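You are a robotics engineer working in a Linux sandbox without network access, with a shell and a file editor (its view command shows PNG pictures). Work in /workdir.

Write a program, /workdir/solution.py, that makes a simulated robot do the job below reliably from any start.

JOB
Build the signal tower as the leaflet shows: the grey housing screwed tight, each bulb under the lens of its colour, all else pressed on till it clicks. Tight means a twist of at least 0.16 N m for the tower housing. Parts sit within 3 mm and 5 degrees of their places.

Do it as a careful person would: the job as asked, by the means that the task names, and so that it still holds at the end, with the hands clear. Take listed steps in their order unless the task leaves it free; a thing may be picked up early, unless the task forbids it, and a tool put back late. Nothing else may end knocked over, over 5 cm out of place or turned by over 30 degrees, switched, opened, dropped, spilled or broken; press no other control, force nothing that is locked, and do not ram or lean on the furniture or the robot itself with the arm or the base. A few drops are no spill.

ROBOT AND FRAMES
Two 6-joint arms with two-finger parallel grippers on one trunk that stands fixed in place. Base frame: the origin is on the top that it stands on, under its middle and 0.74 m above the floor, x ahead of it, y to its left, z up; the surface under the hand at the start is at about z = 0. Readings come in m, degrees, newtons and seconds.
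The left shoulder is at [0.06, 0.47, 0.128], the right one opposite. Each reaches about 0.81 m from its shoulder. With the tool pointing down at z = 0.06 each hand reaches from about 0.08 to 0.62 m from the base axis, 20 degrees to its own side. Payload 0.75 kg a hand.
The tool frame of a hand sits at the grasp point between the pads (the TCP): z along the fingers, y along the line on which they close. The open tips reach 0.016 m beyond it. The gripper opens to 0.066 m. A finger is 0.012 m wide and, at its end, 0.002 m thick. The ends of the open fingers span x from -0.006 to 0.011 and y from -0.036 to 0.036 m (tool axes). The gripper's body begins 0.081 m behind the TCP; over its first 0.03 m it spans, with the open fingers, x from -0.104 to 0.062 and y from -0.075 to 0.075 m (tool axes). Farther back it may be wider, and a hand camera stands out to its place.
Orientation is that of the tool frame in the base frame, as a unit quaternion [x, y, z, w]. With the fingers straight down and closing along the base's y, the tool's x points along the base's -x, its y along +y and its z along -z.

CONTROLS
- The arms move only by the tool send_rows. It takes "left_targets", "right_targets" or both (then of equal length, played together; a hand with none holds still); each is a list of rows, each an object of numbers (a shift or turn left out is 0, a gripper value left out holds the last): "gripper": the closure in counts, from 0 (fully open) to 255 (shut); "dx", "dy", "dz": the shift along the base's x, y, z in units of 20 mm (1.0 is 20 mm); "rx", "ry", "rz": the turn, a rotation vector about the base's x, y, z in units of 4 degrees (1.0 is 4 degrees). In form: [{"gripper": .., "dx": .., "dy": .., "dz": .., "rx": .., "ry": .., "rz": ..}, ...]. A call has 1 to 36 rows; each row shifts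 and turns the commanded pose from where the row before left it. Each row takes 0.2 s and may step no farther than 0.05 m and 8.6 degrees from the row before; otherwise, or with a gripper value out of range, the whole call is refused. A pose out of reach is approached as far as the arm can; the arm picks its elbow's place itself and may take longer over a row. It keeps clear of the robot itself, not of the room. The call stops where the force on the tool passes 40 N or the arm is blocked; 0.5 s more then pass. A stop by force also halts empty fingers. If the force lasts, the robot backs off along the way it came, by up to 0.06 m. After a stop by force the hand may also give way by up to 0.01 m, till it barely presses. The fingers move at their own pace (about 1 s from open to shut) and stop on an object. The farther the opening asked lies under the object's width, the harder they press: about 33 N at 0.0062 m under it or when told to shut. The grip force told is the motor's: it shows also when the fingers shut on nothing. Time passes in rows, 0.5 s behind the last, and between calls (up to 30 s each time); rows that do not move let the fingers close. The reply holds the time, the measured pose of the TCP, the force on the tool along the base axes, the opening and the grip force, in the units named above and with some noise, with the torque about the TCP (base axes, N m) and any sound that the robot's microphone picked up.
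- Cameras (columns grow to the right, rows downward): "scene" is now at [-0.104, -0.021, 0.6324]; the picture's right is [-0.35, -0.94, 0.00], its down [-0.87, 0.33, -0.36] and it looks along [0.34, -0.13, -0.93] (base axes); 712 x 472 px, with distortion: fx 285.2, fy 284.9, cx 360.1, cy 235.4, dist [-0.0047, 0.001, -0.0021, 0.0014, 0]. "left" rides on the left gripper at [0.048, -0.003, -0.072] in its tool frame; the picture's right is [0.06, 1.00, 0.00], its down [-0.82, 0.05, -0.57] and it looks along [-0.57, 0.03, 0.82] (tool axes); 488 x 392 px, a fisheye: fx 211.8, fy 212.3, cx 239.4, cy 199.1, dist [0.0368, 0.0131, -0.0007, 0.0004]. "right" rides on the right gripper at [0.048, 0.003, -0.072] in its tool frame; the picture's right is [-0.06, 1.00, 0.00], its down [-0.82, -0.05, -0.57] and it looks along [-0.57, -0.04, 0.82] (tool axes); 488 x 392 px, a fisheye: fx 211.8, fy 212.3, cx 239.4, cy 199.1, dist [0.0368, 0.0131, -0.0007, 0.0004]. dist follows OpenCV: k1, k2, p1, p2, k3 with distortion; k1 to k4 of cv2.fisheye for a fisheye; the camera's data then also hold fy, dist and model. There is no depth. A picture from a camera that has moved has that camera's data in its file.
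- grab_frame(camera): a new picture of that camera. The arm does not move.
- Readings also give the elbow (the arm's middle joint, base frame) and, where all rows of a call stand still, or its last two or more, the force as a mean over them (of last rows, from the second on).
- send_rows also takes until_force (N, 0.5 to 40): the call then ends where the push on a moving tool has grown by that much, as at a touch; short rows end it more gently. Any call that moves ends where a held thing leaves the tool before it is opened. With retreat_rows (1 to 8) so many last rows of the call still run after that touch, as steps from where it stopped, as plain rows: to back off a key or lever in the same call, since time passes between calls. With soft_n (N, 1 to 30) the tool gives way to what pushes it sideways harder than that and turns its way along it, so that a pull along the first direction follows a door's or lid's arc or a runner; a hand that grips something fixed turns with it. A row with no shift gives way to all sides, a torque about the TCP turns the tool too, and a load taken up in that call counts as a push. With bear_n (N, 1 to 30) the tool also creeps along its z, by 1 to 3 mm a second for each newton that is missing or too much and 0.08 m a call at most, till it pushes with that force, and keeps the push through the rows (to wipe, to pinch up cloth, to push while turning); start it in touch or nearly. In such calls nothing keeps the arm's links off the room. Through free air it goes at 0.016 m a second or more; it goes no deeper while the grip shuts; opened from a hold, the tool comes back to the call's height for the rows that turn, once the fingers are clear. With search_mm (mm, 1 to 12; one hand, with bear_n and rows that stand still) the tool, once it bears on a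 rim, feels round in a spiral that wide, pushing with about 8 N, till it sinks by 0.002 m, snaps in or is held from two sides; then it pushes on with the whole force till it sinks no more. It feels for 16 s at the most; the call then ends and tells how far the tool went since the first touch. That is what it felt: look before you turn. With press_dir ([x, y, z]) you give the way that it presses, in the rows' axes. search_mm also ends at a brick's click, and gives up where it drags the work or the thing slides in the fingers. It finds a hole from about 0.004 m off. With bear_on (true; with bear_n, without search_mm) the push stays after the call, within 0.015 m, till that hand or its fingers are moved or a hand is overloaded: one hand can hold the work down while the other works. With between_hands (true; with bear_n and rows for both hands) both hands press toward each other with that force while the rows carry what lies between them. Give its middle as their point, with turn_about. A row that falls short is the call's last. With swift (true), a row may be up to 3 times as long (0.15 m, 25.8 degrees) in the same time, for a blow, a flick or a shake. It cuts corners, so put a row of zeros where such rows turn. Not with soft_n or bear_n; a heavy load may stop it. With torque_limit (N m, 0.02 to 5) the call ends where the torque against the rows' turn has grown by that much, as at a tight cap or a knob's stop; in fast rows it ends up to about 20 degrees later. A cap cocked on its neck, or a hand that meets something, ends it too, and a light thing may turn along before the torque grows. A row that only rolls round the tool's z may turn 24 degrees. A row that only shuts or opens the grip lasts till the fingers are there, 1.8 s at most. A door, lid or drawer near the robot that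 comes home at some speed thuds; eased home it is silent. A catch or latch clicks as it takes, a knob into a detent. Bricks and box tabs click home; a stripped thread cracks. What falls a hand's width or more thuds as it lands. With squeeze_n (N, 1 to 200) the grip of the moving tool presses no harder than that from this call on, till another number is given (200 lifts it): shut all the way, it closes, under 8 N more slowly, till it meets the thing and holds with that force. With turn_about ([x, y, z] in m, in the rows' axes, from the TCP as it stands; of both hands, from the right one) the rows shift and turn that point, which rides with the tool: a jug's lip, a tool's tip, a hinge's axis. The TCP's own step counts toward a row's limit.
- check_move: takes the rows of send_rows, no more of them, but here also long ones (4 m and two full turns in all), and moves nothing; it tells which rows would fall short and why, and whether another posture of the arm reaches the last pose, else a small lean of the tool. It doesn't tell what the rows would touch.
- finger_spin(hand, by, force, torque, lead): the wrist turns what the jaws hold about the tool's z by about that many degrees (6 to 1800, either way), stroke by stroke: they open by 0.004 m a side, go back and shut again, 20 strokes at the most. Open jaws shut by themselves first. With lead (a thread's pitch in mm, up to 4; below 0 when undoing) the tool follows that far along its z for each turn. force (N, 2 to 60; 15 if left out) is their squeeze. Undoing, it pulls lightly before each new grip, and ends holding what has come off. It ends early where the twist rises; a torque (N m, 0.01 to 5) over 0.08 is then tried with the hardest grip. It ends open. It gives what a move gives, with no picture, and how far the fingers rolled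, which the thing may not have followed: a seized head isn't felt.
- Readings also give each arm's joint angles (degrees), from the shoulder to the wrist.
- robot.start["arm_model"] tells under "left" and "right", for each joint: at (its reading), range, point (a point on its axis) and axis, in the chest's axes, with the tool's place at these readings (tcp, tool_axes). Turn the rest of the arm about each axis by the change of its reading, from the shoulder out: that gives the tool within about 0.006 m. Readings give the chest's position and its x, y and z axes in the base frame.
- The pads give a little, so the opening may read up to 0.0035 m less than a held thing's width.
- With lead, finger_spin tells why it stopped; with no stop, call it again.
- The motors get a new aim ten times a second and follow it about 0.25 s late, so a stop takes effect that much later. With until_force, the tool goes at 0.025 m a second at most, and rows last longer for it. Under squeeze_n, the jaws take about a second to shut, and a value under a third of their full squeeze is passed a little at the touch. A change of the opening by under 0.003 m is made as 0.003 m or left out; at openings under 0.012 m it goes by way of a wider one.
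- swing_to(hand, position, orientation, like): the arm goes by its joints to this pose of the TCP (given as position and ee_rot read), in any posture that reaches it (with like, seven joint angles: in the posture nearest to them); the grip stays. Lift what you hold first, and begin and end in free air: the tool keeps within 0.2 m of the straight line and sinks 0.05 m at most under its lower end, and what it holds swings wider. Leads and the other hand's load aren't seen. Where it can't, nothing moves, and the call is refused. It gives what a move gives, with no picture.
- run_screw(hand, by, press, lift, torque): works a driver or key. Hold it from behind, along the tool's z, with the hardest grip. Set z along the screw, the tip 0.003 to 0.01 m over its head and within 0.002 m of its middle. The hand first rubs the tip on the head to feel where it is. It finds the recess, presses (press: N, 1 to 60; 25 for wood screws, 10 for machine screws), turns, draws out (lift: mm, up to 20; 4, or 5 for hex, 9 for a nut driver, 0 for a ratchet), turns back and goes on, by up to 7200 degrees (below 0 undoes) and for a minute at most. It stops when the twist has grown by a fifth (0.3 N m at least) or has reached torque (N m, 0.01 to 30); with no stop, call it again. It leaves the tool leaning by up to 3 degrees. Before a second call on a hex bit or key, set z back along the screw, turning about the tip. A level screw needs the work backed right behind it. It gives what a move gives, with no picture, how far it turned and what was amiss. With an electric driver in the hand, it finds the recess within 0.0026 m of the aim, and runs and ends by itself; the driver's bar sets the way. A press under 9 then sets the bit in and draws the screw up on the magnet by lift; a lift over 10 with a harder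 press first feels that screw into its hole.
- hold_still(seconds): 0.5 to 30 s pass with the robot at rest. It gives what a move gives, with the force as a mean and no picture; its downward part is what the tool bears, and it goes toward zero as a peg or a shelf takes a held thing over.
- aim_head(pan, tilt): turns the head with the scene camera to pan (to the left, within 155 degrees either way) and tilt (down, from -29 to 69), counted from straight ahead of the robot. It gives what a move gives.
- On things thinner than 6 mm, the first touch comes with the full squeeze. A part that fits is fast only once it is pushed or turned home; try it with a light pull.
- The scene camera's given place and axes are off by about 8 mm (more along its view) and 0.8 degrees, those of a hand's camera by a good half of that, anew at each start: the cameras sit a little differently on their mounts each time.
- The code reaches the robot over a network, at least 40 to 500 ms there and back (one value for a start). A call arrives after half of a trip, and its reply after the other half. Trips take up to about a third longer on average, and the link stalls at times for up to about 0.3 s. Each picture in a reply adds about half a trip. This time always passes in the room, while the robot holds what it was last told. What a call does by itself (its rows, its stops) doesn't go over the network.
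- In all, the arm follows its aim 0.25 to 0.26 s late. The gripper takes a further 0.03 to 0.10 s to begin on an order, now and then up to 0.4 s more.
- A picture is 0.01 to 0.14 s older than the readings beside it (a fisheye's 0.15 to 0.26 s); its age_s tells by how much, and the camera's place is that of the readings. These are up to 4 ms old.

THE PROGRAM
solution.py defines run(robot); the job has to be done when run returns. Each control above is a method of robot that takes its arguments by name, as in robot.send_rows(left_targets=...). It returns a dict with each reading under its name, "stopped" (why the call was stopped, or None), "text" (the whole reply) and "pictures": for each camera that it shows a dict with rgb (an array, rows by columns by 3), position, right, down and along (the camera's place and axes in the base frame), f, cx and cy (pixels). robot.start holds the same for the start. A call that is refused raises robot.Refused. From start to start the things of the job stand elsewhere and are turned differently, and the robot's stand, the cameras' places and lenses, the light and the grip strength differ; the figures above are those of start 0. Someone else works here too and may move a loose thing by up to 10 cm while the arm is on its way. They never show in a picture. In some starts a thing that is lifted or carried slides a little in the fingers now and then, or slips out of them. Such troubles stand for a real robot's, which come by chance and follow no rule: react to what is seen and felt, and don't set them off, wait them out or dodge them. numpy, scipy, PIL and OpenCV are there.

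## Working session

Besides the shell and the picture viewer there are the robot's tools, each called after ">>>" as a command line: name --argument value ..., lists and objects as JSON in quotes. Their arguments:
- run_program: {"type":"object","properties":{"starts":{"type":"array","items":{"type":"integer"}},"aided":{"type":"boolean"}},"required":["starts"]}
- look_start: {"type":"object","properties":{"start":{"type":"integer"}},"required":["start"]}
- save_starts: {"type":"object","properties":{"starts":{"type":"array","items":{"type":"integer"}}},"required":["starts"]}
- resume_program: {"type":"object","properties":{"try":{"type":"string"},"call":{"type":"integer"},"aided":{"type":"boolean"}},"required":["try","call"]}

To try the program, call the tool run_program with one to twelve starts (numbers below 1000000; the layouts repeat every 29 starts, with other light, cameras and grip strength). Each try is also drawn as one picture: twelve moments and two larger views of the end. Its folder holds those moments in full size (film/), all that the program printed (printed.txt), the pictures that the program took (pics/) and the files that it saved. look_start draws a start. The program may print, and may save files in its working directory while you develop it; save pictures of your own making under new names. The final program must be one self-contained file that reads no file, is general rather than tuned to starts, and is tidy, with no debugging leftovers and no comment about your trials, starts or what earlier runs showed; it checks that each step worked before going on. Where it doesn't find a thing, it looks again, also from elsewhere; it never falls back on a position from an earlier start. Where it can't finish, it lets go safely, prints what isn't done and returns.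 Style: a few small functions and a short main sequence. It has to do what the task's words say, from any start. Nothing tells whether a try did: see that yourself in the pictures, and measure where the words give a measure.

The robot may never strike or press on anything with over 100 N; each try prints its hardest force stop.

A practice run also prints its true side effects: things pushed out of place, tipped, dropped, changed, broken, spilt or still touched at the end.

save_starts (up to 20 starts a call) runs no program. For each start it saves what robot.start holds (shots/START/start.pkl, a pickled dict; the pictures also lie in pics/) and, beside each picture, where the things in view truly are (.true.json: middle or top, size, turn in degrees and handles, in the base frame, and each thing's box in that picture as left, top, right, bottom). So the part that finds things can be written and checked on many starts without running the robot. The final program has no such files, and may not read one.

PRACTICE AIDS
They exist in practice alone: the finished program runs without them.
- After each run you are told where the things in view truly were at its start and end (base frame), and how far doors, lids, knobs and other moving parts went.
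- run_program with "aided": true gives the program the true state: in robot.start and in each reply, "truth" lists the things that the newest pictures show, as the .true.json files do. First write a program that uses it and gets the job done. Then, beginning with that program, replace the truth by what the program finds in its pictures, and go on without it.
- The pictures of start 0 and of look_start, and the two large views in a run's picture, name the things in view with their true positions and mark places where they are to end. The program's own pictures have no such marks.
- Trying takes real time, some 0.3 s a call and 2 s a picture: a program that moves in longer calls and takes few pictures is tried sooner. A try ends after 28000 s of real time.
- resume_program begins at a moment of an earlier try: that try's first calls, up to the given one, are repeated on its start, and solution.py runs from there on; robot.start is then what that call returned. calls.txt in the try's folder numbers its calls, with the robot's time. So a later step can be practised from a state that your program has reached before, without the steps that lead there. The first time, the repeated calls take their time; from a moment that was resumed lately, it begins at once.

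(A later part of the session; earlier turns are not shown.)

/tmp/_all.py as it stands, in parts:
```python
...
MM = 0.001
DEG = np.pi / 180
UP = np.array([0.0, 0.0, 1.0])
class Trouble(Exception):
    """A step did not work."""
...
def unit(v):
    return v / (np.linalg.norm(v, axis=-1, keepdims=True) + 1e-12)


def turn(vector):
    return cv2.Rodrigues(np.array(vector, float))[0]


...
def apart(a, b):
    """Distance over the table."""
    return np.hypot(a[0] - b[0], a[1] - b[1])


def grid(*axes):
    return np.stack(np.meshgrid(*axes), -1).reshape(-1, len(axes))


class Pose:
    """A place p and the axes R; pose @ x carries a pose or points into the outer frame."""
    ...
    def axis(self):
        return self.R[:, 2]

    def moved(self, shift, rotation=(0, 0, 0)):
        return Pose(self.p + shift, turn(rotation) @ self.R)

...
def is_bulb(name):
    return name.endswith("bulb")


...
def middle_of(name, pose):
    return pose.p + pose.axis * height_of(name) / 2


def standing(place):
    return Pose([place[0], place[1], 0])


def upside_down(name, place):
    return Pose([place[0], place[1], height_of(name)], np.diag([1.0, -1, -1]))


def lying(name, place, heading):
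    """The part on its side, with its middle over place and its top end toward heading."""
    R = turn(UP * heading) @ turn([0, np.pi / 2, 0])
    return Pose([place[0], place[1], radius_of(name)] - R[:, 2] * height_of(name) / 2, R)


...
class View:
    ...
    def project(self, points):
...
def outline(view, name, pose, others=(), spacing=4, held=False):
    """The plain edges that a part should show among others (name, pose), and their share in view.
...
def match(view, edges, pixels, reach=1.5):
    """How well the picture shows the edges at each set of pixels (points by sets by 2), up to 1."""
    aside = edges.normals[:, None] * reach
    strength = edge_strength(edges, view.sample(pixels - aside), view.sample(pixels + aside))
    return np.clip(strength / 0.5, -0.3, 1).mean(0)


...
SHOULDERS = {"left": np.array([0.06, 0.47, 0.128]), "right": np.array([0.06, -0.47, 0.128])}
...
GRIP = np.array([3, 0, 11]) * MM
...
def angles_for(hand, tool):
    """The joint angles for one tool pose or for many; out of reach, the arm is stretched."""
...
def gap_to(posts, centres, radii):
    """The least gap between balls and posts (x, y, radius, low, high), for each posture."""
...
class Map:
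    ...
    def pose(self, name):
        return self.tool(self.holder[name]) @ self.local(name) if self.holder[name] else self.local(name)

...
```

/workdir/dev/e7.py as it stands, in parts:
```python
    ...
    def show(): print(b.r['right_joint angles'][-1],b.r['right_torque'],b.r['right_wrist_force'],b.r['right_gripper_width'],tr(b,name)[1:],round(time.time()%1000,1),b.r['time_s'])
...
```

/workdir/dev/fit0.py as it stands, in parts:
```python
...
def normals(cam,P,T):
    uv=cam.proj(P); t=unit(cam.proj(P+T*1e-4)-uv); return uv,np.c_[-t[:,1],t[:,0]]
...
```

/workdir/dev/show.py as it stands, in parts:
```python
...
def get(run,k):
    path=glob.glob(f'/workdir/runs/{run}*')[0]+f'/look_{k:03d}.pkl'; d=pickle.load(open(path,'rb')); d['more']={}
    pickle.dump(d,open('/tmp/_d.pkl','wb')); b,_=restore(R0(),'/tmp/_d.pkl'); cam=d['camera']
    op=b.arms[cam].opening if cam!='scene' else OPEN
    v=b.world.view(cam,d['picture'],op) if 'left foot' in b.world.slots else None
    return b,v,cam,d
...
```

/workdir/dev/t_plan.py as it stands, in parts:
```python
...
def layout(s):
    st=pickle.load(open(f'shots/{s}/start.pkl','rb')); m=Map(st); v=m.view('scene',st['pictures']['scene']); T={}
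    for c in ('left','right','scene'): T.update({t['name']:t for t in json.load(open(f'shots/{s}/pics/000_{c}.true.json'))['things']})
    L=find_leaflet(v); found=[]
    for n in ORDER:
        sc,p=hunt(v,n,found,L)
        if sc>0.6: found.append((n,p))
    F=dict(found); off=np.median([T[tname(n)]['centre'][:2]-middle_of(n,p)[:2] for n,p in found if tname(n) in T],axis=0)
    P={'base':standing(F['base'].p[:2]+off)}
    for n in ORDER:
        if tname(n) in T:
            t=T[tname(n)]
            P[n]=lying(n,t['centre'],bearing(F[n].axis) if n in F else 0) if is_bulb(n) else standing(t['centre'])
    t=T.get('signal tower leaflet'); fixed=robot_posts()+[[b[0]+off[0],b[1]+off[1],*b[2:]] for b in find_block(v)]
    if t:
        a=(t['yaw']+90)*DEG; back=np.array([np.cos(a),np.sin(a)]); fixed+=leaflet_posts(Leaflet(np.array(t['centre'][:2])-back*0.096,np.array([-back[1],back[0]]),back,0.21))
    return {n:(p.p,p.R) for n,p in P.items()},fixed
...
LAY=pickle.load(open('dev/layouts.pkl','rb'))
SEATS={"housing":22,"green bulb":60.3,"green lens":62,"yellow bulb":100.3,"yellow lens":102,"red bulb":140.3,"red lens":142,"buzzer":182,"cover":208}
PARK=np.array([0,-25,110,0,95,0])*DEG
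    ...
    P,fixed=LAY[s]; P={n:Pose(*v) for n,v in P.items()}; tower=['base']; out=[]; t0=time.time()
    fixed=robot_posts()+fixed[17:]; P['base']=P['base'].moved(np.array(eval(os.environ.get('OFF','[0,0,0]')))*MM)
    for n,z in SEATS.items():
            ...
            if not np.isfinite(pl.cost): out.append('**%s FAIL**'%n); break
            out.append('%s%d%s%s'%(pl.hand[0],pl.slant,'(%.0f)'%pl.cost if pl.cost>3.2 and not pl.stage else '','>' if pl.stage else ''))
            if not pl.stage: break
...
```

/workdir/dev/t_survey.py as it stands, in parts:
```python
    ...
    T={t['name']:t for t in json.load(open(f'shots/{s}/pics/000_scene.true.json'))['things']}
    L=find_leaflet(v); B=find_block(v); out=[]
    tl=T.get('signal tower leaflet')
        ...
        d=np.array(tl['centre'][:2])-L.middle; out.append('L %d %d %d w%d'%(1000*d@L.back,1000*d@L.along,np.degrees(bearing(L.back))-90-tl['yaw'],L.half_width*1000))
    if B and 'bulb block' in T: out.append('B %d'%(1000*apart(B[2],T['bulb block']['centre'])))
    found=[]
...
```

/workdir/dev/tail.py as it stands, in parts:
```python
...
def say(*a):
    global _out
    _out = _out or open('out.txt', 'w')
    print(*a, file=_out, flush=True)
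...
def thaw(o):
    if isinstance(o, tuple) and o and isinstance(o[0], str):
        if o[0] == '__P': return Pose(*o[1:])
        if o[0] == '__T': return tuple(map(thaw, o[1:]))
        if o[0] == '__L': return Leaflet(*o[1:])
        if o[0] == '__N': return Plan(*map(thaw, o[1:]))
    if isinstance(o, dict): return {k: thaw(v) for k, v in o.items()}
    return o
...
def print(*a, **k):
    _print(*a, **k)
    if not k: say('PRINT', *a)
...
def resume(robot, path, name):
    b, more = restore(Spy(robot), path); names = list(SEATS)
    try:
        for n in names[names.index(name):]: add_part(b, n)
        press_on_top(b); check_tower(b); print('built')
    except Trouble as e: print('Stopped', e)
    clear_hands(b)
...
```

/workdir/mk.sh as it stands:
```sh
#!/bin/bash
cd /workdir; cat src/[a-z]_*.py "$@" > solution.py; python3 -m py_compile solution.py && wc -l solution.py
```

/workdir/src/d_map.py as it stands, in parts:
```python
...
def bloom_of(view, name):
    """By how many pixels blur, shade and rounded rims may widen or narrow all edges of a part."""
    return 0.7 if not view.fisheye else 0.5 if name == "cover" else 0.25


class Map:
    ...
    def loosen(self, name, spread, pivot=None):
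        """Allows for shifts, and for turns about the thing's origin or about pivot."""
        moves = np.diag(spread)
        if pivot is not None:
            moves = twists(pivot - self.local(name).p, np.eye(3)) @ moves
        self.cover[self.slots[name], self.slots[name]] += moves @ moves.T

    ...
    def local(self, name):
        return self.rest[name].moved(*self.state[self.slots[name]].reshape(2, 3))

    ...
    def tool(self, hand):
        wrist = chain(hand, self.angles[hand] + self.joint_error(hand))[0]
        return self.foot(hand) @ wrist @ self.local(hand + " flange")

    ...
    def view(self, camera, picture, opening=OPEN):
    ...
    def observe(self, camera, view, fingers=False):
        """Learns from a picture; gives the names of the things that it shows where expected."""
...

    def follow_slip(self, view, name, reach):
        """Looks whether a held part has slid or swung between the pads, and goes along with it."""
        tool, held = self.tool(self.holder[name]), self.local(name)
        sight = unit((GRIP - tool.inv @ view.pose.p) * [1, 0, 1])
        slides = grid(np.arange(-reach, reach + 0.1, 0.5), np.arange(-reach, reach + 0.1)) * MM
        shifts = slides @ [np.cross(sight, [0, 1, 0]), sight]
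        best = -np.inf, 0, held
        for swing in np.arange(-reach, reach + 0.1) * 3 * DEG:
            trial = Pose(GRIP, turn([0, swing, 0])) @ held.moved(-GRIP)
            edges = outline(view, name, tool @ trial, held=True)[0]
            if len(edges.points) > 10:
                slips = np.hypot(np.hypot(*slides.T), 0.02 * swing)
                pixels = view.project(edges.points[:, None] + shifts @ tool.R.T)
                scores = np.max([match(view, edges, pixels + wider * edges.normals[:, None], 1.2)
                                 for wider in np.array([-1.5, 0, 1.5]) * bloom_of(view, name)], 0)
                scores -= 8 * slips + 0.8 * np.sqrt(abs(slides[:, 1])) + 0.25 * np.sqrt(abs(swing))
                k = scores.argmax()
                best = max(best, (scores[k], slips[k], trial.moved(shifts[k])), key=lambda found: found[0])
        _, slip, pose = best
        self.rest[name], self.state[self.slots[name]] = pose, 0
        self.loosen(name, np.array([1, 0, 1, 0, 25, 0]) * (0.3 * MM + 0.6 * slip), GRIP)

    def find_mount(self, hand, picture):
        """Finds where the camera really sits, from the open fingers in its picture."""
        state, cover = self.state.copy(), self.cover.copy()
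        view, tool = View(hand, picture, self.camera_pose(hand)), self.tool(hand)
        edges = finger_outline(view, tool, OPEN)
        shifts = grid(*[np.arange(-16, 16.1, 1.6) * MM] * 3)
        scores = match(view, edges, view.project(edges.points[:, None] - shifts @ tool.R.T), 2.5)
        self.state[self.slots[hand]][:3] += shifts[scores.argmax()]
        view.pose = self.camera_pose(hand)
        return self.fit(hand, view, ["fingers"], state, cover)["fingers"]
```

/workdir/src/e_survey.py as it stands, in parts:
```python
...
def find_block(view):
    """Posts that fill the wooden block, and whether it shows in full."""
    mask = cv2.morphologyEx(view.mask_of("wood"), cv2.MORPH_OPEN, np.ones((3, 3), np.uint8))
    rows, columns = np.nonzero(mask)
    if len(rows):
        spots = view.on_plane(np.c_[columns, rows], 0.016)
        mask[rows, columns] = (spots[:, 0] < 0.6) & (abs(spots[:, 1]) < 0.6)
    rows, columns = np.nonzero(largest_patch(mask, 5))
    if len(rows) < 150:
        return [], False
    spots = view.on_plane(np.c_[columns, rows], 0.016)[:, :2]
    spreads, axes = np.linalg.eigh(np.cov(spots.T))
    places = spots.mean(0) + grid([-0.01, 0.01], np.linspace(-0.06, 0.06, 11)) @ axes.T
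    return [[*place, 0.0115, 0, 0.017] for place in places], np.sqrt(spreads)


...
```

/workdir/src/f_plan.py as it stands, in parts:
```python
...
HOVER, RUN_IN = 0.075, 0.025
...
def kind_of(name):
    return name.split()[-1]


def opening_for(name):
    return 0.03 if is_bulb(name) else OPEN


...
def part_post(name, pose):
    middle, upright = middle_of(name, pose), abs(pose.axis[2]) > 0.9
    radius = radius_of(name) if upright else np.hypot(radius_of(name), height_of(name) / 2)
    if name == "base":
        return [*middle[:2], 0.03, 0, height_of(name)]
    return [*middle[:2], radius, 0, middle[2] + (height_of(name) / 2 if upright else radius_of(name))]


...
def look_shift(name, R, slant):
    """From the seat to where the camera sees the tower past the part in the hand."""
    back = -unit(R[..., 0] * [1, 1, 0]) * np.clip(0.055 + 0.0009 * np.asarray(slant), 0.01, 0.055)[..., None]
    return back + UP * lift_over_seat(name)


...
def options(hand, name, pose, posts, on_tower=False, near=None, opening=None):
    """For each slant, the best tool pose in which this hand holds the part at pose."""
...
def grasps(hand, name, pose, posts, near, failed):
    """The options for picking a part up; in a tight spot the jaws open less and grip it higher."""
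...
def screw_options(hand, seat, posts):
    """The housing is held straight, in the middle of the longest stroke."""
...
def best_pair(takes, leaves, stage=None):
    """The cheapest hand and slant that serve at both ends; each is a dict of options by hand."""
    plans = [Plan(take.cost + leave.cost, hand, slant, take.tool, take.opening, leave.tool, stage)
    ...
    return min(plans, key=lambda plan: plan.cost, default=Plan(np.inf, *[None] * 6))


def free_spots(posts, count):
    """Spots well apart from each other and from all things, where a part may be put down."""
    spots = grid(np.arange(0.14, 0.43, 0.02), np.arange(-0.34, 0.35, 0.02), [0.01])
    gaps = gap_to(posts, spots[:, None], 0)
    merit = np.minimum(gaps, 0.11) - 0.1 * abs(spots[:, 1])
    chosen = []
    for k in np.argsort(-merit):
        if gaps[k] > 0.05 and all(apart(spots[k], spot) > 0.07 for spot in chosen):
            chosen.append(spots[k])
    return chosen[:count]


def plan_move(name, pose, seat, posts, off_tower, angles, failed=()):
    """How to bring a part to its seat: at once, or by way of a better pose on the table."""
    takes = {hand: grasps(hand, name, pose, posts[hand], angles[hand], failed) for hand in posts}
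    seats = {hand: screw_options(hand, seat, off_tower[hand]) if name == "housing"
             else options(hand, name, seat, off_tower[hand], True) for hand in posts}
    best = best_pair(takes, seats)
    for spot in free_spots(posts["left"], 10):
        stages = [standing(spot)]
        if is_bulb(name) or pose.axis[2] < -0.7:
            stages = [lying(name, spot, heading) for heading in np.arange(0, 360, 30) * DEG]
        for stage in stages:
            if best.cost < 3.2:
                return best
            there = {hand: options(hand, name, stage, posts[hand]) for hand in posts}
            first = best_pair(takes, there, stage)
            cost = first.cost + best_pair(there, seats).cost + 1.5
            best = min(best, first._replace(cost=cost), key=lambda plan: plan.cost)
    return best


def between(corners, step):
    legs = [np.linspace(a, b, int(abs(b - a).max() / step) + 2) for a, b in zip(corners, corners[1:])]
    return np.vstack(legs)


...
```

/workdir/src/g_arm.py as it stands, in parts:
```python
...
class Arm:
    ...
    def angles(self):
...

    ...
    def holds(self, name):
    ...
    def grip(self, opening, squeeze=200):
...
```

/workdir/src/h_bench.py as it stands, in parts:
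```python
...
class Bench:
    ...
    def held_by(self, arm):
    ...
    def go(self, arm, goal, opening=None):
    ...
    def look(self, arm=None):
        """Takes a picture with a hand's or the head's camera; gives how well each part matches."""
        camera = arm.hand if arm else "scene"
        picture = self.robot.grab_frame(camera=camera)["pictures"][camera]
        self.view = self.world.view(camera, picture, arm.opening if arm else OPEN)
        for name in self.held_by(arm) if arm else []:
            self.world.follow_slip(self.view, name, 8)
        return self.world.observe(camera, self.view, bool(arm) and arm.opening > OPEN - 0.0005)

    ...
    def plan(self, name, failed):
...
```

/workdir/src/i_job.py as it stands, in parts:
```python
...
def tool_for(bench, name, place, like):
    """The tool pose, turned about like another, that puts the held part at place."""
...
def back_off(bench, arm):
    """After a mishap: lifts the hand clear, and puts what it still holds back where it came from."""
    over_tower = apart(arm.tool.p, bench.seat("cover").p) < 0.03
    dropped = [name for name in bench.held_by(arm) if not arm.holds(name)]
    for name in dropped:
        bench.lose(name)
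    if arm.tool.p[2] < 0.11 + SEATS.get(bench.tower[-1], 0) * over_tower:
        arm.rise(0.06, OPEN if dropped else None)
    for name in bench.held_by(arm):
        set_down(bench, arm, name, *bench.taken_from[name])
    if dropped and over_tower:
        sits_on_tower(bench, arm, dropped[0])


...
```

```bash
cd /workdir && sed -i 's/for place in places\], np.sqrt(spreads)/for place in places], spreads[1] > 0.039 ** 2/' src/e_survey.py && sed -i 's/for b in find_block(v)\]/for b in find_block(v)[0]]/; s/fixed=robot_posts()+fixed\[17:\]; //' dev/t_plan.py && sed -i 's/B=find_block(v);/B=find_block(v)[0];/; s/apart(B\[2\],/apart(np.mean(B,0),/' dev/t_survey.py && sed -i "s/out.append('%s%d%s%s'%(pl.hand\[0\],pl.slant,/out.append('%s%d%s%s%s'%(pl.hand[0],pl.slant,'T'*int(pl.opening<opening_for(n)),/" dev/t_plan.py && rm dev/layouts.pkl && python3 dev/t_plan.py "range(29)"
```

```text
0 [ 0.17 -0.05] r0 l-58 r30 l-52 l-15 l-58 r-15 l30 r-15 1s
1 [0.27 0.  ] r0 l90>l58 r-15 l58 l-15 l58 r15 l30 r-30 1s
2 [0.12 0.1 ] l0 l90>l58 l0 r58 l-15 l110>l58 l-15 l15 r30 1s
3 [ 0.27 -0.  ] l0 l-70>l-58 r-15 l58 r-15 l-58 r-30 l15 l-30 1s
4 [0.22 0.05] l0 r-90>r-52 l0 l58 l0 l58 l-15 l15 r30 1s
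5 [0.17 0.1 ] l-45>l0 l58 l0 l58 l-15 l-52 l-15 l0 l-30 1s
6 [0.22 0.15] l0 l70>l58 r45 l58 l0 l58 l-15 l0 l0 1s
7 [0.27 0.  ] r0 l-58 r-15 l-58 l15 l110>l-52 l-30 l15 r30 1s
8 [ 0.07 -0.05] r0 l58 r0 r110>r-52 l30 l58 r-15 l-30 r-15 1s
9 [ 0.22 -0.05] r0 r58 r0 r58 l15 l110>l-52 r-15 r0 r-15 1s
10 [ 0.27 -0.  ] r-15>r0 r58 r-15 r58 l-15 l-52 l15 r-30 r30 1s
11 [0.22 0.05] l0 l-70>r58 r-15 l-110>r58 l0 l90>l58 l15 l-15 r-30 1s
12 [0.17 0.05] r0 l90>l58 r-15 l-58(5) l0 l-58 l-15 l30 r30 2s
13 [0.22 0.15] l0 l58 r45 l58 l-15 l58 l-15 l0 r-45 1s
14 [0.17 0.1 ] l0 l58 l-30 l-45T(6) l0 l-52 l0 l15 r30 1s
15 [0.12 0.05] l0 l-128>r-52 r15 l-58 r-15 l90>l58 l-15 l15 r-30 2s
16 [ 0.17 -0.  ] l0 l-90>l-58 r-15 l-58 r-15 l58 r-15 l15 l-15 1s
17 [0.22 0.05] r0 r-90>l52 r-15 l-52 l0 l-58 l0 l0 r30 1s
18 [0.22 0.15] l0 l58 r45 r128>l52 l15 l90>l58 l-15 l0 l0 1s
19 [0.27 0.1 ] l0 l58 r-30 l-52 l0 l-58 l-30 l15 l-45 1s
20 [ 0.17 -0.1 ] r0 l-52 r-15 l90>l-52 l30 r110>l52 r-15 r-15 r15 1s
21 [0.17 0.01] r0 l-58 r0 l-58 l-15 l-52 r-15 l-15 r-15 0s
22 [0.17 0.15] l0 l58 l-30 l58 l15 l90>l58 l-15 l0 l0 1s
23 [0.27 0.1 ] l0 l-90>l58 l15 l-58 l0 l58 r-45 l0 l-45 1s
24 [0.27 0.1 ] r0>l0 l-52 r30 l90>r-58 l-15 l58 l0 l-15 l-15 1s
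25 [0.17 0.1 ] r0>l0 l-58 l0 l58(3) l0 l58 l0 l0 l-30 1s
26 [0.12 0.1 ] r0T l52 r-30 l58(4) l0 l-52 l-15 l15 r30 1s
27 [0.12 0.05] r0 l-45 r-15 l58 l0 r58 l0 l15 r-30 1s
28 [0.27 0.1 ] r0>l0 l58 r30 l110>r-52 l30 l90>l58 l0 l-15 r-45 1s
```

```bash
cd /workdir && cat > dev/t_rand.py <<'E'
import sys; a=sys.argv; sys.argv=[a[0],'[]']; exec(open('dev/t_plan.py').read())
rng=np.random.default_rng(int(a[1])); GAP=float(a[3])*MM; fails=0; costs=[]
for it in range(int(a[2])):
    s=rng.integers(29); P,fixed=LAY[s]; P={n:Pose(*v) for n,v in P.items()}; names=list(SEATS); n=names[rng.integers(9)]; tower=['base']+names[:names.index(n)]
    if n not in P: continue
    for m in tower[1:]: P[m]=Pose([*P['base'].p[:2],SEATS[m]*MM])
    posts=np.array(fixed+[part_post(m,p) for m,p in P.items() if m!=n]); off=np.array(fixed+[part_post(m,p) for m,p in P.items() if m!=n and m not in tower])
    for _ in range(100):
        ang=rng.uniform(0,6.28); d=rng.uniform(0.04,0.1); p=P[n].moved([d*np.cos(ang),d*np.sin(ang),0]); c=middle_of(n,p)
        if len(a)>4: p=[lying(n,c,rng.uniform(0,6.28)),upside_down(n,c)][int(not is_bulb(n) and rng.random()<0.3)]; c=middle_of(n,p)
        g=gap_to(np.vstack([posts,[*P['base'].p[:2],0.04,0,0.02]]),np.array([[[c[0],c[1],0.008]]]),0)[0]-part_post(n,p)[2]
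        if g>GAP and c[0]>-0.06: break
    seat=Pose([*P['base'].p[:2],SEATS[n]*MM]); out=[]; p0=p
    for k in range(4):
        pl=plan_move(n,p,seat,{h:posts for h in SHOULDERS},{h:off for h in SHOULDERS},{h:PARK for h in SHOULDERS})
        out.append('%.1f'%pl.cost)
        if not pl.stage: break
        p=pl.stage
    costs.append(float(out[0]))
    if pl.stage or not np.isfinite(pl.cost):
        k=np.argmin([gap_to(q[None],np.array([[c]]),0)[0] for q in posts])
        print('FAIL',s,n,np.round(c*1e3),'axis',np.round(p0.axis,1),'gap %.0f'%(g*1e3),'post',np.round(posts[k]*1e3),out); fails+=1
print(fails,'of',len(costs),np.percentile(np.minimum(costs,99),[50,90,97]))
E
nproc; for k in 1 2 3 4; do OMP_NUM_THREADS=1 python3 dev/t_rand.py $k 250 8 > /tmp/r$k.txt & done; wait; cat /tmp/r?.txt
```

```text
2
FAIL 6 housing [ 349. -123.   23.] axis [0. 0. 1.] gap 41 post [ 304. -202.   25.    0.   45.] ['inf']
1 of 250 [0.6  2.91 3.2 ]
FAIL 6 housing [333. -75.  23.] axis [0. 0. 1.] gap 60 post [274.  11.  19.   0.  16.] ['inf']
1 of 250 [0.6   2.9   3.406]
0 of 250 [0.6 3.  3.4]
0 of 250 [0.5 2.9 3.2]
```

```bash
cd /workdir && python3 - <<'E'
def sub(p,a,b,n=1):
    s=open(p).read(); assert s.count(a)>=1,(p,a); open(p,'w').write(s.replace(a,b))
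p='src/f_plan.py'
sub(p,'''if gaps[k] > 0.05 and all(apart(spots[k], spot) > 0.07 for spot in chosen):''','''if gaps[k] > 0.042 and all(apart(spots[k], spot) > 0.05 for spot in chosen):''')
sub(p,'''def free_spots(posts, count):
    """Spots well apart''','''def free_spots(posts):
    """Spots well apart''')
sub(p,'''    return chosen[:count]


def plan_move''','''    return chosen


def plan_move''')
sub(p,'''    for spot in free_spots(posts["left"], 10):''','''    for count, spot in enumerate(free_spots(posts["left"])):''')
sub(p,'''            if best.cost < 3.2:''','''            if best.cost < 3.2 + 0.01 * count ** 2:''')
E
for k in 1 2; do OMP_NUM_THREADS=1 python3 dev/t_rand.py $k 400 8 > /tmp/r$k.txt & done; wait; cat /tmp/r[12].txt;  for k in 1 2; do OMP_NUM_THREADS=1 python3 dev/t_rand.py 1$k 100 2 fall > /tmp/r$k.txt & done; wait; cat /tmp/r[12].txt
```

```text
0 of 400 [0.6 3.  3.3]
0 of 400 [0.7 3.  3.7]
FAIL 0 housing [ 331. -176.   23.] axis [ 0.  0. -1.] gap 32 post [ 426. -195.   40.    0.   55.] ['inf']
FAIL 26 housing [ 190. -288.   23.] axis [ 0.  0. -1.] gap 4 post [ 155. -246.   25.    0.   17.] ['inf']
FAIL 3 housing [398. 139.  25.] axis [ 0.6 -0.8  0. ] gap 46 post [412. 243.  25.   0.  30.] ['inf']
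FAIL 5 housing [ 267. -134.   23.] axis [ 0.  0. -1.] gap 69 post [197. -38.  25.   0.  45.] ['inf']
FAIL 8 housing [  61. -219.   25.] axis [-0.3 -1.   0. ] gap 61 post [  34. -109.   19.    0.   16.] ['inf']
FAIL 26 housing [ 235. -302.   23.] axis [ 0.  0. -1.] gap 47 post [ 155. -246.   25.    0.   17.] ['inf']
FAIL 12 buzzer [ 18. 239.  25.] axis [0.2 1.  0. ] gap 98 post [ 60. 470. 108.   0.  20.] ['inf']
FAIL 12 red lens [243. 113.  25.] axis [-0.6 -0.8  0. ] gap 21 post [172.  50.  30.   0.  30.] ['inf']
FAIL 15 housing [194. 261.  23.] axis [ 0.  0. -1.] gap 14 post [144. 258.  12.   0.  17.] ['inf']
FAIL 24 red lens [469.  84.  25.] axis [ 0.9 -0.4  0. ] gap 25 post [413.  22.  25.   0.  17.] ['inf']
10 of 100 [ 3.2  16.47 99.  ]
FAIL 22 housing [ 52. -97.  25.] axis [-0.  1.  0.] gap 28 post [ 0.  0. 48.  0. 60.] ['inf']
FAIL 9 housing [399. -98.  23.] axis [ 0.  0. -1.] gap 16 post [479. -90.  40.   0.  55.] ['inf']
FAIL 4 buzzer [ 67. 308.  25.] axis [-0.9  0.4  0. ] gap 25 post [ 60. 470. 108.   0.  20.] ['inf']
FAIL 1 housing [ 334. -433.   23.] axis [ 0.  0. -1.] gap 111 post [ 347. -272.   25.    0.   45.] ['inf']
FAIL 4 red lens [188. 146.  25.] axis [ 0.7 -0.7  0. ] gap 26 post [227. 206.  12.   0.  17.] ['inf']
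FAIL 2 yellow lens [ 42. 188.  25.] axis [0.2 1.  0. ] gap 45 post [121. 100.  30.   0.  30.] ['inf']
FAIL 6 housing [321.   8.  23.] axis [ 0.  0. -1.] gap 3 post [274.  11.  19.   0.  16.] ['inf']
FAIL 10 housing [486. -10.  25.] axis [ 0.8 -0.6  0. ] gap 13 post [572. -22.  40.   0.  55.] ['inf']
FAIL 3 housing [418. 173.  25.] axis [ 1.  -0.2  0. ] gap 12 post [412. 243.  25.   0.  30.] ['inf']
FAIL 1 housing [ 213. -355.   25.] axis [-1.   0.2  0. ] gap 49 post [  60. -470.  108.    0.   20.] ['inf']
FAIL 15 housing [197. 240.  23.] axis [ 0.  0. -1.] gap 16 post [145. 234.  12.   0.  17.] ['inf']
FAIL 27 housing [143. -69.  23.] axis [ 0.  0. -1.] gap 58 post [118.  52.  30.   0.  30.] ['inf']
12 of 100 [ 3.3 99.  99. ]
```

```bash
cd /workdir && python3 - <<'E'
def sub(p,a,b,n=1):
    s=open(p).read(); assert s.count(a)>=1,(p,a); open(p,'w').write(s.replace(a,b))
p='src/f_plan.py'
s=open(p).read(); a=s.index('def plan_move'); b=s.index('def between(')
s=s[:a]+'''def stages_at(name, pose, spot):
    """How a part may be put down on its way; one that has fallen over may have to lie once more."""
    sides = [lying(name, spot, heading) for heading in np.arange(0, 360, 30) * DEG]
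    return [standing(spot)] * (not is_bulb(name)) + sides * bool(is_bulb(name) or pose.axis[2] < 0.7)


def cost_onward(stage, takes, seats):
    """The cost from a stage to the seat, or a guess at it where yet another stage is needed."""
    from_top = [take.cost for hand in takes for slant, take in takes[hand].items() if abs(slant) < 60]
    return min(best_pair(takes, seats).cost, 16 - 6 * stage.axis[2] + min(from_top, default=np.inf))


def plan_move(name, pose, seat, posts, off_tower, angles, failed=()):
    """How to bring a part to its seat: at once, or by way of a better pose on the table."""
    takes = {hand: grasps(hand, name, pose, posts[hand], angles[hand], failed) for hand in posts}
    seats = {hand: screw_options(hand, seat, off_tower[hand]) if name == "housing"
             else options(hand, name, seat, off_tower[hand], True) for hand in posts}
    best = best_pair(takes, seats)
    for count, spot in enumerate(free_spots(posts["left"])):
        for stage in stages_at(name, pose, spot):
            if best.cost < 3.2 + 0.01 * count ** 2:
                return best
            there = {hand: options(hand, name, stage, posts[hand]) for hand in posts}
            first = best_pair(takes, there, stage)
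            cost = first.cost + cost_onward(stage, there, seats) + 1.5
            best = min(best, first._replace(cost=cost), key=lambda plan: plan.cost)
    return best


'''+s[b:]
open(p,'w').write(s)
E
for k in 1 2; do (time OMP_NUM_THREADS=1 python3 dev/t_rand.py 1$k 100 2 fall) > /tmp/r$k.txt 2>&1 & done; wait; cat /tmp/r[12].txt
```

```text
0 of 100 [ 3.     4.84  19.103]

real	0m45.766s
user	0m43.850s
sys	0m1.109s
0 of 100 [ 3.05  5.81 19.2 ]

real	0m50.900s
user	0m49.156s
sys	0m1.041s
```

```bash
cd /workdir && python3 - <<'E'
def sub(p,a,b,n=1):
    s=open(p).read(); assert s.count(a)>=1,(p,a); open(p,'w').write(s.replace(a,b))
p='src/d_map.py'
sub(p,'def follow_slip(self, view, name, reach):','def follow_slip(self, view, name):')
sub(p,'''grid(np.arange(-reach, reach + 0.1, 0.5), np.arange(-reach, reach + 0.1)) * MM''','''grid(np.arange(-13, 13.1, 0.5), np.arange(-12, 12.1, 1.5)) * MM''')
sub(p,'''np.arange(-reach, reach + 0.1) * 3 * DEG''','''np.arange(-24, 24.1, 3) * DEG''')
sub('src/h_bench.py','follow_slip(self.view, name, 8)','follow_slip(self.view, name)')
E
cat > dev/t_slip.py <<'E'
import sys,re
exec(open('dev/show.py').read().split("if __name__")[0])
rng=np.random.default_rng(int(sys.argv[1])); R=[]
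for run in sys.argv[2:]:
    L=[(int(m[1])) for l in open(f'runs/{run}/out.txt') if (m:=re.match(r' *#(\d+) LOOK (left|right).*\| held',l))]
    for k in L:
        if run=='027_start37' and 372<k<445: continue
        b,v,cam,d=get(run,k); w=b.world; n=b.held_by(b.arms[cam])[0]
        w.follow_slip(v,n); s0=w.observe(cam,v).get(n,0); ref=w.local(n); log=thaw(d['after']); lp=log['rest'][n].moved(*log['state'][w.slots[n]].reshape(2,3))
        def diff(a,c): return np.linalg.norm(middle_of(n,a)-middle_of(n,c))*1e3, np.arccos(min(1,a.axis@c.axis))/DEG
        e=diff(ref,lp)
        if e[0]>1.5 or e[1]>2: print('CHANGED',run,k,n,'%.1f mm %.1f deg'%e,'%.2f'%s0)
        b,v,cam,d=get(run,k); w=b.world; down=w.tool(cam).R.T@-UP*[1,0,1]
        size=rng.uniform(2,12)*MM; sw=rng.normal()*(8 if is_bulb(n) else 4)*DEG; dirn=turn([0,rng.normal()*0.5,0])@unit(down)
        w.rest[n]=(Pose(GRIP,turn([0,sw,0]))@ref.moved(-GRIP)).moved(-dirn*size); w.state[w.slots[n]]=0
        w.follow_slip(v,n); s=w.observe(cam,v).get(n,0); e=diff(w.local(n),ref); R.append((kind_of(n),*e,s))
        if e[0]>2.5 or e[1]>4.5: print(run[4:],k,n,'slip %.0f mm %.0f deg -> left %.1f mm %.1f deg'%(size*1e3,sw/DEG,*e),'score %.2f/%.2f'%(s,s0))
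for kind in sorted({r[0] for r in R}):
    a=np.array([r[1:] for r in R if r[0]==kind]); print(kind,len(a),np.percentile(a[:,0],[50,90]),np.percentile(a[:,1],[50,90]))
E
(OMP_NUM_THREADS=1 python3 dev/t_slip.py 1 027_start37 027_start43 > /tmp/r1.txt 2>&1; OMP_NUM_THREADS=1 python3 dev/t_slip.py 2 027_start73 024_start31 > /tmp/r2.txt 2>&1); cat /tmp/r[12].txt
```

```text
start37 120 green bulb slip 5 mm -1 deg -> left 2.7 mm 0.4 deg score 0.94/0.93
start37 170 yellow bulb slip 3 mm -9 deg -> left 2.5 mm 9.4 deg score 0.75/0.86
start37 189 yellow bulb slip 7 mm -13 deg -> left 2.2 mm 13.2 deg score 0.89/0.95
start37 192 yellow bulb slip 8 mm -10 deg -> left 3.0 mm 1.0 deg score 0.97/0.97
start37 195 yellow bulb slip 5 mm -8 deg -> left 2.0 mm 7.1 deg score 0.93/0.92
start37 249 red bulb slip 3 mm -9 deg -> left 0.8 mm 8.0 deg score 0.88/0.91
CHANGED 027_start37 285 red lens 3.6 mm 1.8 deg 1.00
CHANGED 027_start37 367 cover 1.5 mm 0.4 deg 0.87
start43 81 green bulb slip 3 mm 0 deg -> left 2.8 mm 0.6 deg score 0.93/0.93
start43 99 green bulb slip 6 mm 20 deg -> left 5.0 mm 19.3 deg score 0.95/0.87
start43 102 green bulb slip 4 mm 5 deg -> left 2.6 mm 2.7 deg score 0.91/0.91
start43 105 green bulb slip 5 mm -3 deg -> left 4.2 mm 2.4 deg score 0.89/0.91
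bulb 18 [2.08 3.32] [ 1.31 10.55]
buzzer 6 [0.24 0.39] [1.   2.13]
cover 5 [0.46 1.98] [0.05 2.23]
housing 6 [0.21 0.45] [0.13 0.23]
lens 12 [0.27 0.35] [0.18 1.32]
start73 81 green bulb slip 9 mm 8 deg -> left 4.7 mm 5.5 deg score 0.79/0.86
start73 87 green bulb slip 8 mm 4 deg -> left 5.8 mm 9.4 deg score 0.77/0.76
start73 104 green bulb slip 6 mm -7 deg -> left 0.9 mm 5.6 deg score 0.85/0.83
start73 161 yellow bulb slip 6 mm 2 deg -> left 3.0 mm 2.2 deg score 0.80/0.83
start73 164 yellow bulb slip 10 mm -9 deg -> left 0.5 mm 5.4 deg score 0.83/0.79
start73 242 red bulb slip 7 mm -19 deg -> left 6.7 mm 19.5 deg score 0.78/0.99
start73 245 red bulb slip 7 mm 12 deg -> left 6.5 mm 20.1 deg score 0.96/0.96
CHANGED 027_start73 335 cover 0.2 mm 4.1 deg 0.91
CHANGED 027_start73 338 cover 0.4 mm 4.3 deg 0.96
CHANGED 027_start73 341 cover 0.3 mm 4.3 deg 0.94
start31 96 green bulb slip 12 mm 13 deg -> left 4.1 mm 8.9 deg score 0.81/0.91
start31 99 green bulb slip 5 mm -6 deg -> left 2.7 mm 0.0 deg score 0.95/0.93
CHANGED 024_start31 102 green bulb 1.7 mm 0.4 deg 0.92
start31 102 green bulb slip 6 mm 6 deg -> left 5.9 mm 5.5 deg score 0.91/0.92
CHANGED 024_start31 160 yellow bulb 0.3 mm 2.7 deg 0.83
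CHANGED 024_start31 331 cover 2.5 mm 5.9 deg 0.77
CHANGED 024_start31 334 cover 2.9 mm 2.9 deg 0.77
CHANGED 024_start31 338 cover 2.4 mm 2.1 deg 0.75
start31 338 cover slip 5 mm 8 deg -> left 1.2 mm 6.5 deg score 0.77/0.75
bulb 30 [0.79 5.77] [2.11 8.94]
buzzer 6 [0.19 0.46] [0.45 1.99]
cover 6 [0.23 0.88] [0.47 4.3 ]
housing 6 [0.34 0.59] [0.2  0.29]
lens 18 [0.18 0.36] [0.1  0.25]
```

```bash
cd /workdir && grep -E "LOOK.*held" runs/027_start37/out.txt | sed -E 's/LOOK (left|right) [0-9.]+s//' | awk '{o=$1; for(i=2;i<=NF;i++){o=o" "$i}; print o}' | sed -E 's/ [a-z]{2,3}:[01]\.[0-9]{2}( |$)/ /g; s/ [a-z]{2,3}:[01]\.[0-9]{2}( |$)/ /g' | cut -c1-190 | head -34; grep -E "#(331|334|338) " runs/024_start31/out.txt | cut -c1-220
```

```text
#33 hou:0.95[-1.5 0. -0.6]tilt 0.2/0.0 gb:0.85 | held hou [ 1.8 -0. 11.2] sl -0.1 y -0.1 slip 0.7
#36 hou:0.79[-0.6 1.9 0.2]tilt 0.3/1.0 yb:0.97 | held hou [ 1.8 0. 11.2] sl -0.1 y -0.2 slip 0.0
#39 hou:0.86[0.1 1.8 1.1]tilt 1.0/1.0 cov:0.89 | held hou [ 1.8 0. 11.2] sl -0.1 y -0.2 slip 0.0
#117 gb:0.94[1.4 1.5 0.3]tilt 89.6/90.0 hou:0.84[ 0.7 2.2 -0.4]tilt 0.2/0.0 | held gb [ 3.1 0.1 11.4] sl 57.9 y -0.1 slip 0.1
#120 gb:0.93[ 0.8 1.6 -0.2]tilt 0.6/0.0 hou:0.70[ 0.9 2.2 -0.4]tilt 0.1/0.0 | held gb [ 3.6 0. 11.2] sl 58.1 y -0.1 slip 0.5
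#123 gb:0.92[1.4 2.1 0.3]tilt 0.8/1.0 | held gb [ 3.7 0.1 11. ] sl 58.2 y -0.1 slip 0.4
#143 gl:0.99[ 0.3 -0.5 0.7]tilt 0.5/0.0 yb:0.93 | held gl [ 3. -0. 10.7] sl 0.3 y -0.1 slip 0.2
#146 gl:0.94[1.5 1. 1. ]tilt 0.1/1.0 cov:1.00 | held gl [ 3.1 0. 10.7] sl 0.3 y -0.1 slip 0.1
#149 gl:0.95[1.2 2. 1.1]tilt 0.8/1.0 | held gl [ 3.2 0. 10.6] sl 0.3 y -0.0 slip 0.1
#168 gl:0.88[0.7 2.4 0.1]tilt 0.2/0.0 yb:0.88[-0.5 2.1 0.5]tilt 90.3/90.0 | held yb [ 2.9 0. 11.7] sl -128.1 y -0.1 slip 0.6
#170 yb:0.86[ 5. -1.5 1.2]tilt 90.6/91.0 | held yb [ 2.8 0. 12. ] sl -128.0 y -0.1 slip 0.4
#173 yb:0.79[ 4.8 -1.3 0.5]tilt 89.6/90.0 | held yb [ 2.7 0. 12.2] sl -127.9 y -0.1 slip 0.2
#189 gl:0.53[-0.5 2.7 -0. ]tilt 0.3/0.0 yb:0.95[2.9 0.6 0.5]tilt 89.7/90.0 | held yb [ 2.7 0. 10.3] sl 57.8 y 0.0 slip 0.2
#192 gl:0.76[-0.4 2.7 -0.1]tilt 0.4/0.0 yb:0.97[0.6 1.6 0.5]tilt 0.3/0.0 | held yb [ 3. 0. 10.1] sl 57.9 y -0.0 slip 0.4
#195 yb:0.92[0.3 2.7 1.4]tilt 0.9/1.0 | held yb [ 3.2 0. 10. ] sl 58.1 y -0.1 slip 0.2
#220 yl:1.00[ 6.4 2.2 -0. ]tilt 0.1/0.0 | held yl [ 2.1 -0. 11.5] sl 30.2 y -0.1 slip 0.2
#223 yl:1.00[0.1 2. 0.1]tilt 0.1/1.0 | held yl [ 2. 0. 11.6] sl 30.0 y -0.1 slip 0.1
#227 yl:0.98[-0.1 2.8 0.3]tilt 1.0/1.0 | held yl [ 2. 0. 11.6] sl 29.8 y -0.1 slip 0.1
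#249 rb:0.91[1.6 1.2 0.3]tilt 90.1/90.0 | held rb [ 3.8 0. 11. ] sl 57.7 y 0.0 slip 0.3
#252 yl:0.91[ 0. 2.5 -0.5]tilt 0.6/0.0 rb:0.99[1.1 2.5 1.2]tilt 0.3/0.0 | held rb [ 4. 0. 10.9] sl 57.8 y -0.0 slip 0.2
#255 rb:0.98[0.2 2.5 0.9]tilt 0.8/1.0 | held rb [ 4.1 0.1 10.8] sl 57.9 y -0.1 slip 0.1
#285 rl:0.77[-1.8 -2.2 3.4]tilt 2.1/1.0 | held rl [ 7.3 -0. 22.8] sl -16.4 y 0.0 slip 12.6
#288 rl:0.99[1.2 1.9 1.6]tilt 2.2/2.0 rb:0.94[0.3 2.5 1. ]tilt 0.0/0.0 | held rl [ 8.1 -0. 25.8] sl -14.4 y 0.0 slip 3.3
#292 rl:0.99[0. 1.9 1.3]tilt 1.0/1.0 cov:0.93 | held rl [ 8.1 -0. 25.9] sl -14.6 y -0.0 slip 0.1
#315 buz:0.91[ 4. -1.2 0.2]tilt 0.1/0.0 | held buz [ 4. 0.1 10. ] sl -14.8 y -0.0 slip 0.9
#318 buz:0.96[ 4.2 -1.1 0.5]tilt 1.2/1.0 | held buz [ 6.4 0. 21.6] sl -13.6 y 0.1 slip 11.8
#320 buz:0.90[ 4.1 -1.7 -0.1]tilt 0.1/1.0 | held buz [ 6.4 -0. 21.6] sl -13.7 y 0.2 slip 0.1
#337 buz:0.99[ 4.8 -1.1 0.1]tilt 0.3/0.0 | held buz [ 3.9 0. 10.5] sl 30.2 y 0.0 slip 0.3
#340 rl:0.95[ 0.3 2.5 -0.8]tilt 0.3/0.0 buz:0.88[ 0.7 1.7 -0.7]tilt 0.4/0.0 | held buz [ 3.6 0. 10.6] sl 30.3 y 0.0 slip 0.3
#343 buz:0.97[ 0.5 2.9 -0.9]tilt 0.9/1.0 | held buz [ 3.8 0. 10.6] sl 30.2 y 0.1 slip 0.2
#367 cov:0.58[ 3.3 -0.1 -0.4]tilt 0.6/0.0 | held cov [3. 0. 9.4] sl -14.8 y 0.0 slip 0.3
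#370 cov:0.59[ 1.1 0.9 -0.9]tilt 0.5/0.0 buz:0.78[ 0.1 2.3 -0.4]tilt 0.1/0.0 | held cov [2.9 0.1 9.8] sl -14.6 y 0.1 slip 0.5
#373 cov:0.81[ 0.3 -1.6 -3.4]tilt 13.0/0.0 buz:0.65[ 0.2 2.2 -0.7]tilt 0.6/0.0 | held cov [ 5.5 0.1 11.6] sl -2.3 y 0.1 slip 2.2
#386 cov:0.62[ 0. 0.1 -8.7]tilt 0.9/9.0 buz:0.57[ 0.3 2.1 -0.8]tilt 0.6/0.0 | held cov [ 3.6 0.1 10.6] sl -2.5 y 0.1 slip 2.2
  #331 LOOK right 0.2s cov:0.97[-3.9 -0.9 -2.3]tilt 6.3/0.0 | held cov [ 3.2  0.1 14.8] sl 35.8 y -0.0 slip 2.3
  #334 LOOK right 0.3s cov:0.97[-3.8  1.9 -3.4]tilt 0.5/6.0 buz:0.97[-3.7 -0.1  0.2]tilt 0.1/0.0 | held cov [ 3.3  0.1 14.7] sl 35.9 y -0.0 slip 0.1
  #338 LOOK right 0.2s cov:0.97[-4.1  2.  -3.5]tilt 0.6/7.0 | held cov [ 3.3  0.1 14.7] sl 35.9 y -0.0 slip 0.0
```

```bash
cd /workdir && python3 - <<'E'
p='src/d_map.py'
s=open(p).read(); a=s.index('    def follow_slip'); b=s.index('    def find_mount')
s=s[:a]+'''    def follow_slip(self, view, name):
        """Looks whether a held part has slid or swung between the pads, and goes along with it.

        Of poses that match alike, the one with the least change wins; a slide is mostly downward."""
        tool, held = self.tool(self.holder[name]), self.local(name)
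        sight, up = unit((GRIP - tool.inv @ view.pose.p) * [1, 0, 1]), unit(tool.R[2] * [1, 0, 1])
        shifts = grid(np.arange(-40, 41) / 2, np.arange(-14, 15) * 1.5) @ [np.cross(sight, [0, 1, 0]), sight] * MM
        shifts = shifts[(abs(shifts @ up + 0.005) < 0.015) & (abs(np.cross(shifts, up)[:, 1]) < 0.008)]
        unlikely = 0.9 * np.sqrt(abs(shifts @ up)) + 25 * abs(np.cross(shifts, up)[:, 1])
        best = -np.inf, 0, held
        for swing in np.arange(-24, 24.1, 3) * DEG:
            trial = Pose(GRIP, turn([0, swing, 0])) @ held.moved(-GRIP)
            edges = outline(view, name, tool @ trial, held=True)[0]
            if len(edges.points) > 10:
                pixels = view.project(edges.points[:, None] + shifts @ tool.R.T)
                scores = np.max([match(view, edges, pixels + wider * edges.normals[:, None], 1.2)
                                 for wider in np.array([-1.5, 0, 1.5]) * bloom_of(view, name)], 0)
                scores -= unlikely + 0.25 * np.sqrt(abs(swing)) + 0.16 * abs(swing)
                k = scores.argmax()
                slip = np.hypot(np.linalg.norm(shifts[k]), 0.02 * swing)
                best = max(best, (scores[k], slip, trial.moved(shifts[k])), key=lambda found: found[0])
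        _, slip, pose = best
        self.rest[name], self.state[self.slots[name]] = pose, 0
        self.loosen(name, np.array([1, 0, 1, 0, 25, 0]) * (0.3 * MM + 0.6 * min(slip, 0.004)), GRIP)

'''+s[b:]
open(p,'w').write(s)
E
sed -i 's/size=rng.uniform(2,12)\*MM; sw=rng.normal()\*(8 if is_bulb(n) else 4)\*DEG; dirn=turn(\[0,rng.normal()\*0.5,0\])/size=rng.uniform(4,12 if is_bulb(n) else 18)*MM; sw=rng.normal()*3*DEG; dirn=turn([0,rng.normal()*0.15,0])/' dev/t_slip.py
(OMP_NUM_THREADS=1 python3 dev/t_slip.py 1 027_start37 027_start43 > /tmp/r1.txt 2>&1 & OMP_NUM_THREADS=1 python3 dev/t_slip.py 2 027_start73 024_start31 > /tmp/r2.txt 2>&1; wait); cat /tmp/r[12].txt; head -c 1500 runs/027_start37/calls.txt; ls runs/027_start37 | grep -v look_; ls runs/027_start37/pics | head -5
```

```text
CHANGED 027_start37 285 red lens 3.7 mm 1.8 deg 1.00
CHANGED 027_start37 367 cover 1.5 mm 0.4 deg 0.87
CHANGED 027_start43 99 green bulb 1.6 mm 0.1 deg 0.89
start43 99 green bulb slip 8 mm 8 deg -> left 1.7 mm 5.1 deg score 0.82/0.89
bulb 18 [0.93 1.7 ] [0.85 1.57]
buzzer 6 [0.16 0.33] [1.07 2.31]
cover 5 [0.29 0.51] [0.19 0.65]
housing 6 [0.13 0.47] [0.1  0.15]
lens 12 [0.23 0.34] [0.2  1.35]
start73 242 red bulb slip 8 mm -7 deg -> left 1.6 mm 7.8 deg score 0.91/0.99
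CHANGED 027_start73 335 cover 0.2 mm 4.1 deg 0.91
CHANGED 027_start73 338 cover 0.4 mm 4.3 deg 0.96
CHANGED 027_start73 341 cover 0.2 mm 4.3 deg 0.94
CHANGED 024_start31 102 green bulb 1.7 mm 0.4 deg 0.92
CHANGED 024_start31 160 yellow bulb 0.3 mm 2.7 deg 0.83
CHANGED 024_start31 331 cover 2.5 mm 5.9 deg 0.77
CHANGED 024_start31 334 cover 2.9 mm 2.9 deg 0.77
CHANGED 024_start31 338 cover 2.4 mm 2.1 deg 0.75
start31 338 cover slip 8 mm 6 deg -> left 1.3 mm 5.2 deg score 0.78/0.75
bulb 30 [0.74 1.73] [1.16 2.68]
buzzer 6 [0.13 0.2 ] [0.26 0.78]
cover 6 [0.12 0.87] [0.81 4.07]
housing 6 [0.33 0.68] [0.15 0.24]
lens 18 [0.19 0.49] [0.09 1.1 ]
1 4.1 s send_rows
2 6.4 s send_rows
3 7.8 s aim_head
4 7.9 s grab_frame
5 18.2 s send_rows
6 18.4 s grab_frame
7 23.7 s send_rows
8 23.8 s grab_frame
9 30.5 s send_rows
10 30.7 s grab_frame
11 35.9 s send_rows
12 36.1 s grab_frame
13 41.9 s send_rows
14 46.2 s send_rows
15 46.3 s grab_frame
16 51.7 s send_rows
17 51.9 s grab_frame
18 56.8 s send_rows
19 56.9 s grab_frame
20 61.7 s send_rows
21 61.9 s grab_frame
22 62.2 s grab_frame
23 65.1 s send_rows
24 65.2 s grab_frame
25 67.5 s send_rows
26 67.6 s grab_frame
27 69.7 s send_rows
28 70.9 s send_rows
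29 72.2 s send_rows
30 72.3 s grab_frame
31 74.2 s send_rows
32 76.4 s send_rows
33 76.5 s grab_frame
34 80.0 s send_rows
35 81.8 s send_rows
36 81.9 s grab_frame
37 84.8 s send_rows
38 86.3 s send_rows
39 86.4 s grab_frame
40 88.4 s send_rows
41 89.7 s send_rows
42 90.9 s send_rows
43 92.4 s send_rows
44 92.5 s check_move
45 92.7 s check_move
46 94.0 s send_rows
47 95.1 s send_rows
48 96.9 s send_rows
49 98.6 s send_rows
50 100.4 s send_rows
51 101.9 s send_rows
52 103.7 s send_rows
53 105.2 s send_rows
54 107.4 s send_rows
55 109.0 s send_rows
56 111.0 s send_rows
57 112.3 s send_rows
58 114.1 s send_rows
59 115.6 s send_rows
60 117.8 s send_rows
61 119.3 s send_rows
62 121.1 s send_rows
63 122.6 s send_rows
64 124.4 s send_rows
65 126.1 s send_rows
66 127.9 s send_rows
67 129.5 s send_rows
68 131.3 s send_rows
69 132.8 s send_rows
70 134.6 s send_rows
71 136.1 s send_rows
72 137.9 s send_rows
73 139.5 s send_rows
74 141.3 s scalls.txt
ck_buzzer.pkl
ck_buzzer_over.pkl
ck_cover.pkl
ck_cover_over.pkl
ck_green_bulb.pkl
ck_green_bulb_over.pkl
ck_green_lens.pkl
ck_green_lens_over.pkl
ck_housing.pkl
ck_housing_over.pkl
ck_red_bulb.pkl
ck_red_bulb_over.pkl
ck_red_lens.pkl
ck_red_lens_over.pkl
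ck_yellow_bulb.pkl
ck_yellow_bulb_over.pkl
ck_yellow_lens.pkl
ck_yellow_lens_over.pkl
film
film.png
moves.pkl
out.txt
pics
printed.txt
solution.py
000_left.json
000_left.png
000_right.json
000_right.png
000_scene.json
```

```bash
cd /workdir && python3 - <<'E'
def sub(p,a,b,n=1):
    s=open(p).read(); assert s.count(a)>=1,(p,a); open(p,'w').write(s.replace(a,b))
sub('src/i_job.py','''    dropped = [name for name in bench.held_by(arm) if not arm.holds(name)]
''','''    if any(map(arm.holds, bench.held_by(arm))):
        arm.grip(0)
    dropped = [name for name in bench.held_by(arm) if not arm.holds(name)]
''')
E
grep checkpoint runs/027_start43/out.txt; cat dev/x7.py | head -20
cat > dev/x8.py <<'E'
DROPS = {'yellow lens': 0.5, 'red bulb': 0.3, 'buzzer': 0.6, 'cover': 0.4}
_lu = line_up
def line_up(bench, name, plan, *a, **k):
    if name in DROPS:
        arm = bench.arms[plan.hand]; share = DROPS.pop(name)
        goal = tool_for(bench, name, bench.seat(name), plan.leave).moved(look_shift(name, plan.leave.R, plan.slant) + UP * RUN_IN)
        bench.go(arm, arm.angles + share * (angles_for(arm.hand, goal) - arm.angles))
        say('DROP', name, bench.world.pose(name).p * 1e3)
        arm.grip(opening_for(name)); arm.grip(0)
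        raise Trouble('the held thing left the tool')
    return _lu(bench, name, plan, *a, **k)
def run(robot):
    try: resume(robot, '/workdir/runs/027_start43/ck_yellow_bulb.pkl', 'yellow bulb')
    except Exception: say(traceback.format_exc()); raise
E
./mk.sh dev/tail.py dev/x8.py
```

```text
== checkpoint housing call 21 t 54 real 167
== checkpoint housing over call 39 t 87 real 288
== checkpoint green bulb call 68 t 138 real 470
== checkpoint green bulb over call 112 t 202 real 701
== checkpoint green lens call 119 t 210 real 735
== checkpoint green lens over call 139 t 242 real 848
== checkpoint yellow bulb call 147 t 252 real 889

def run(robot):
    np.set_printoptions(precision=1, suppress=True)
    b = Bench(Spy(robot)); b.park(*b.arms.values()); arm = b.arms['right']
    out = unit(np.array([0.085, -0.05, 0]))
    for az in range(90, 211, 10):
        R = turn(UP * az * DEG) @ np.diag([1.0, -1, -1])
        far = Pose(np.array([0.07, -0.05, 0.062]) + out * 0.06, R)
        if az == 90:
            a = angles_for('right', far.moved(UP * 0.12)); say(a / DEG); b.go(arm, a)
        step = arm.command.step_to(far)
        rows = [dict(zip(ROW_KEYS, (step / ROW_UNITS).tolist()))] + [dict(zip(ROW_KEYS, (np.r_[-out * 0.003, 0, 0, 0] / ROW_UNITS).tolist()))] * 30
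        say(az, robot.check_move(right_targets=rows)['text'][:330].replace('\n', ' '))
    for tool in viewpoints('right', np.array([0, 0, 0.12]), b.posts(arm), 3):
        b.travel(arm, tool, OPEN); b.look(arm)
1969 solution.py
```

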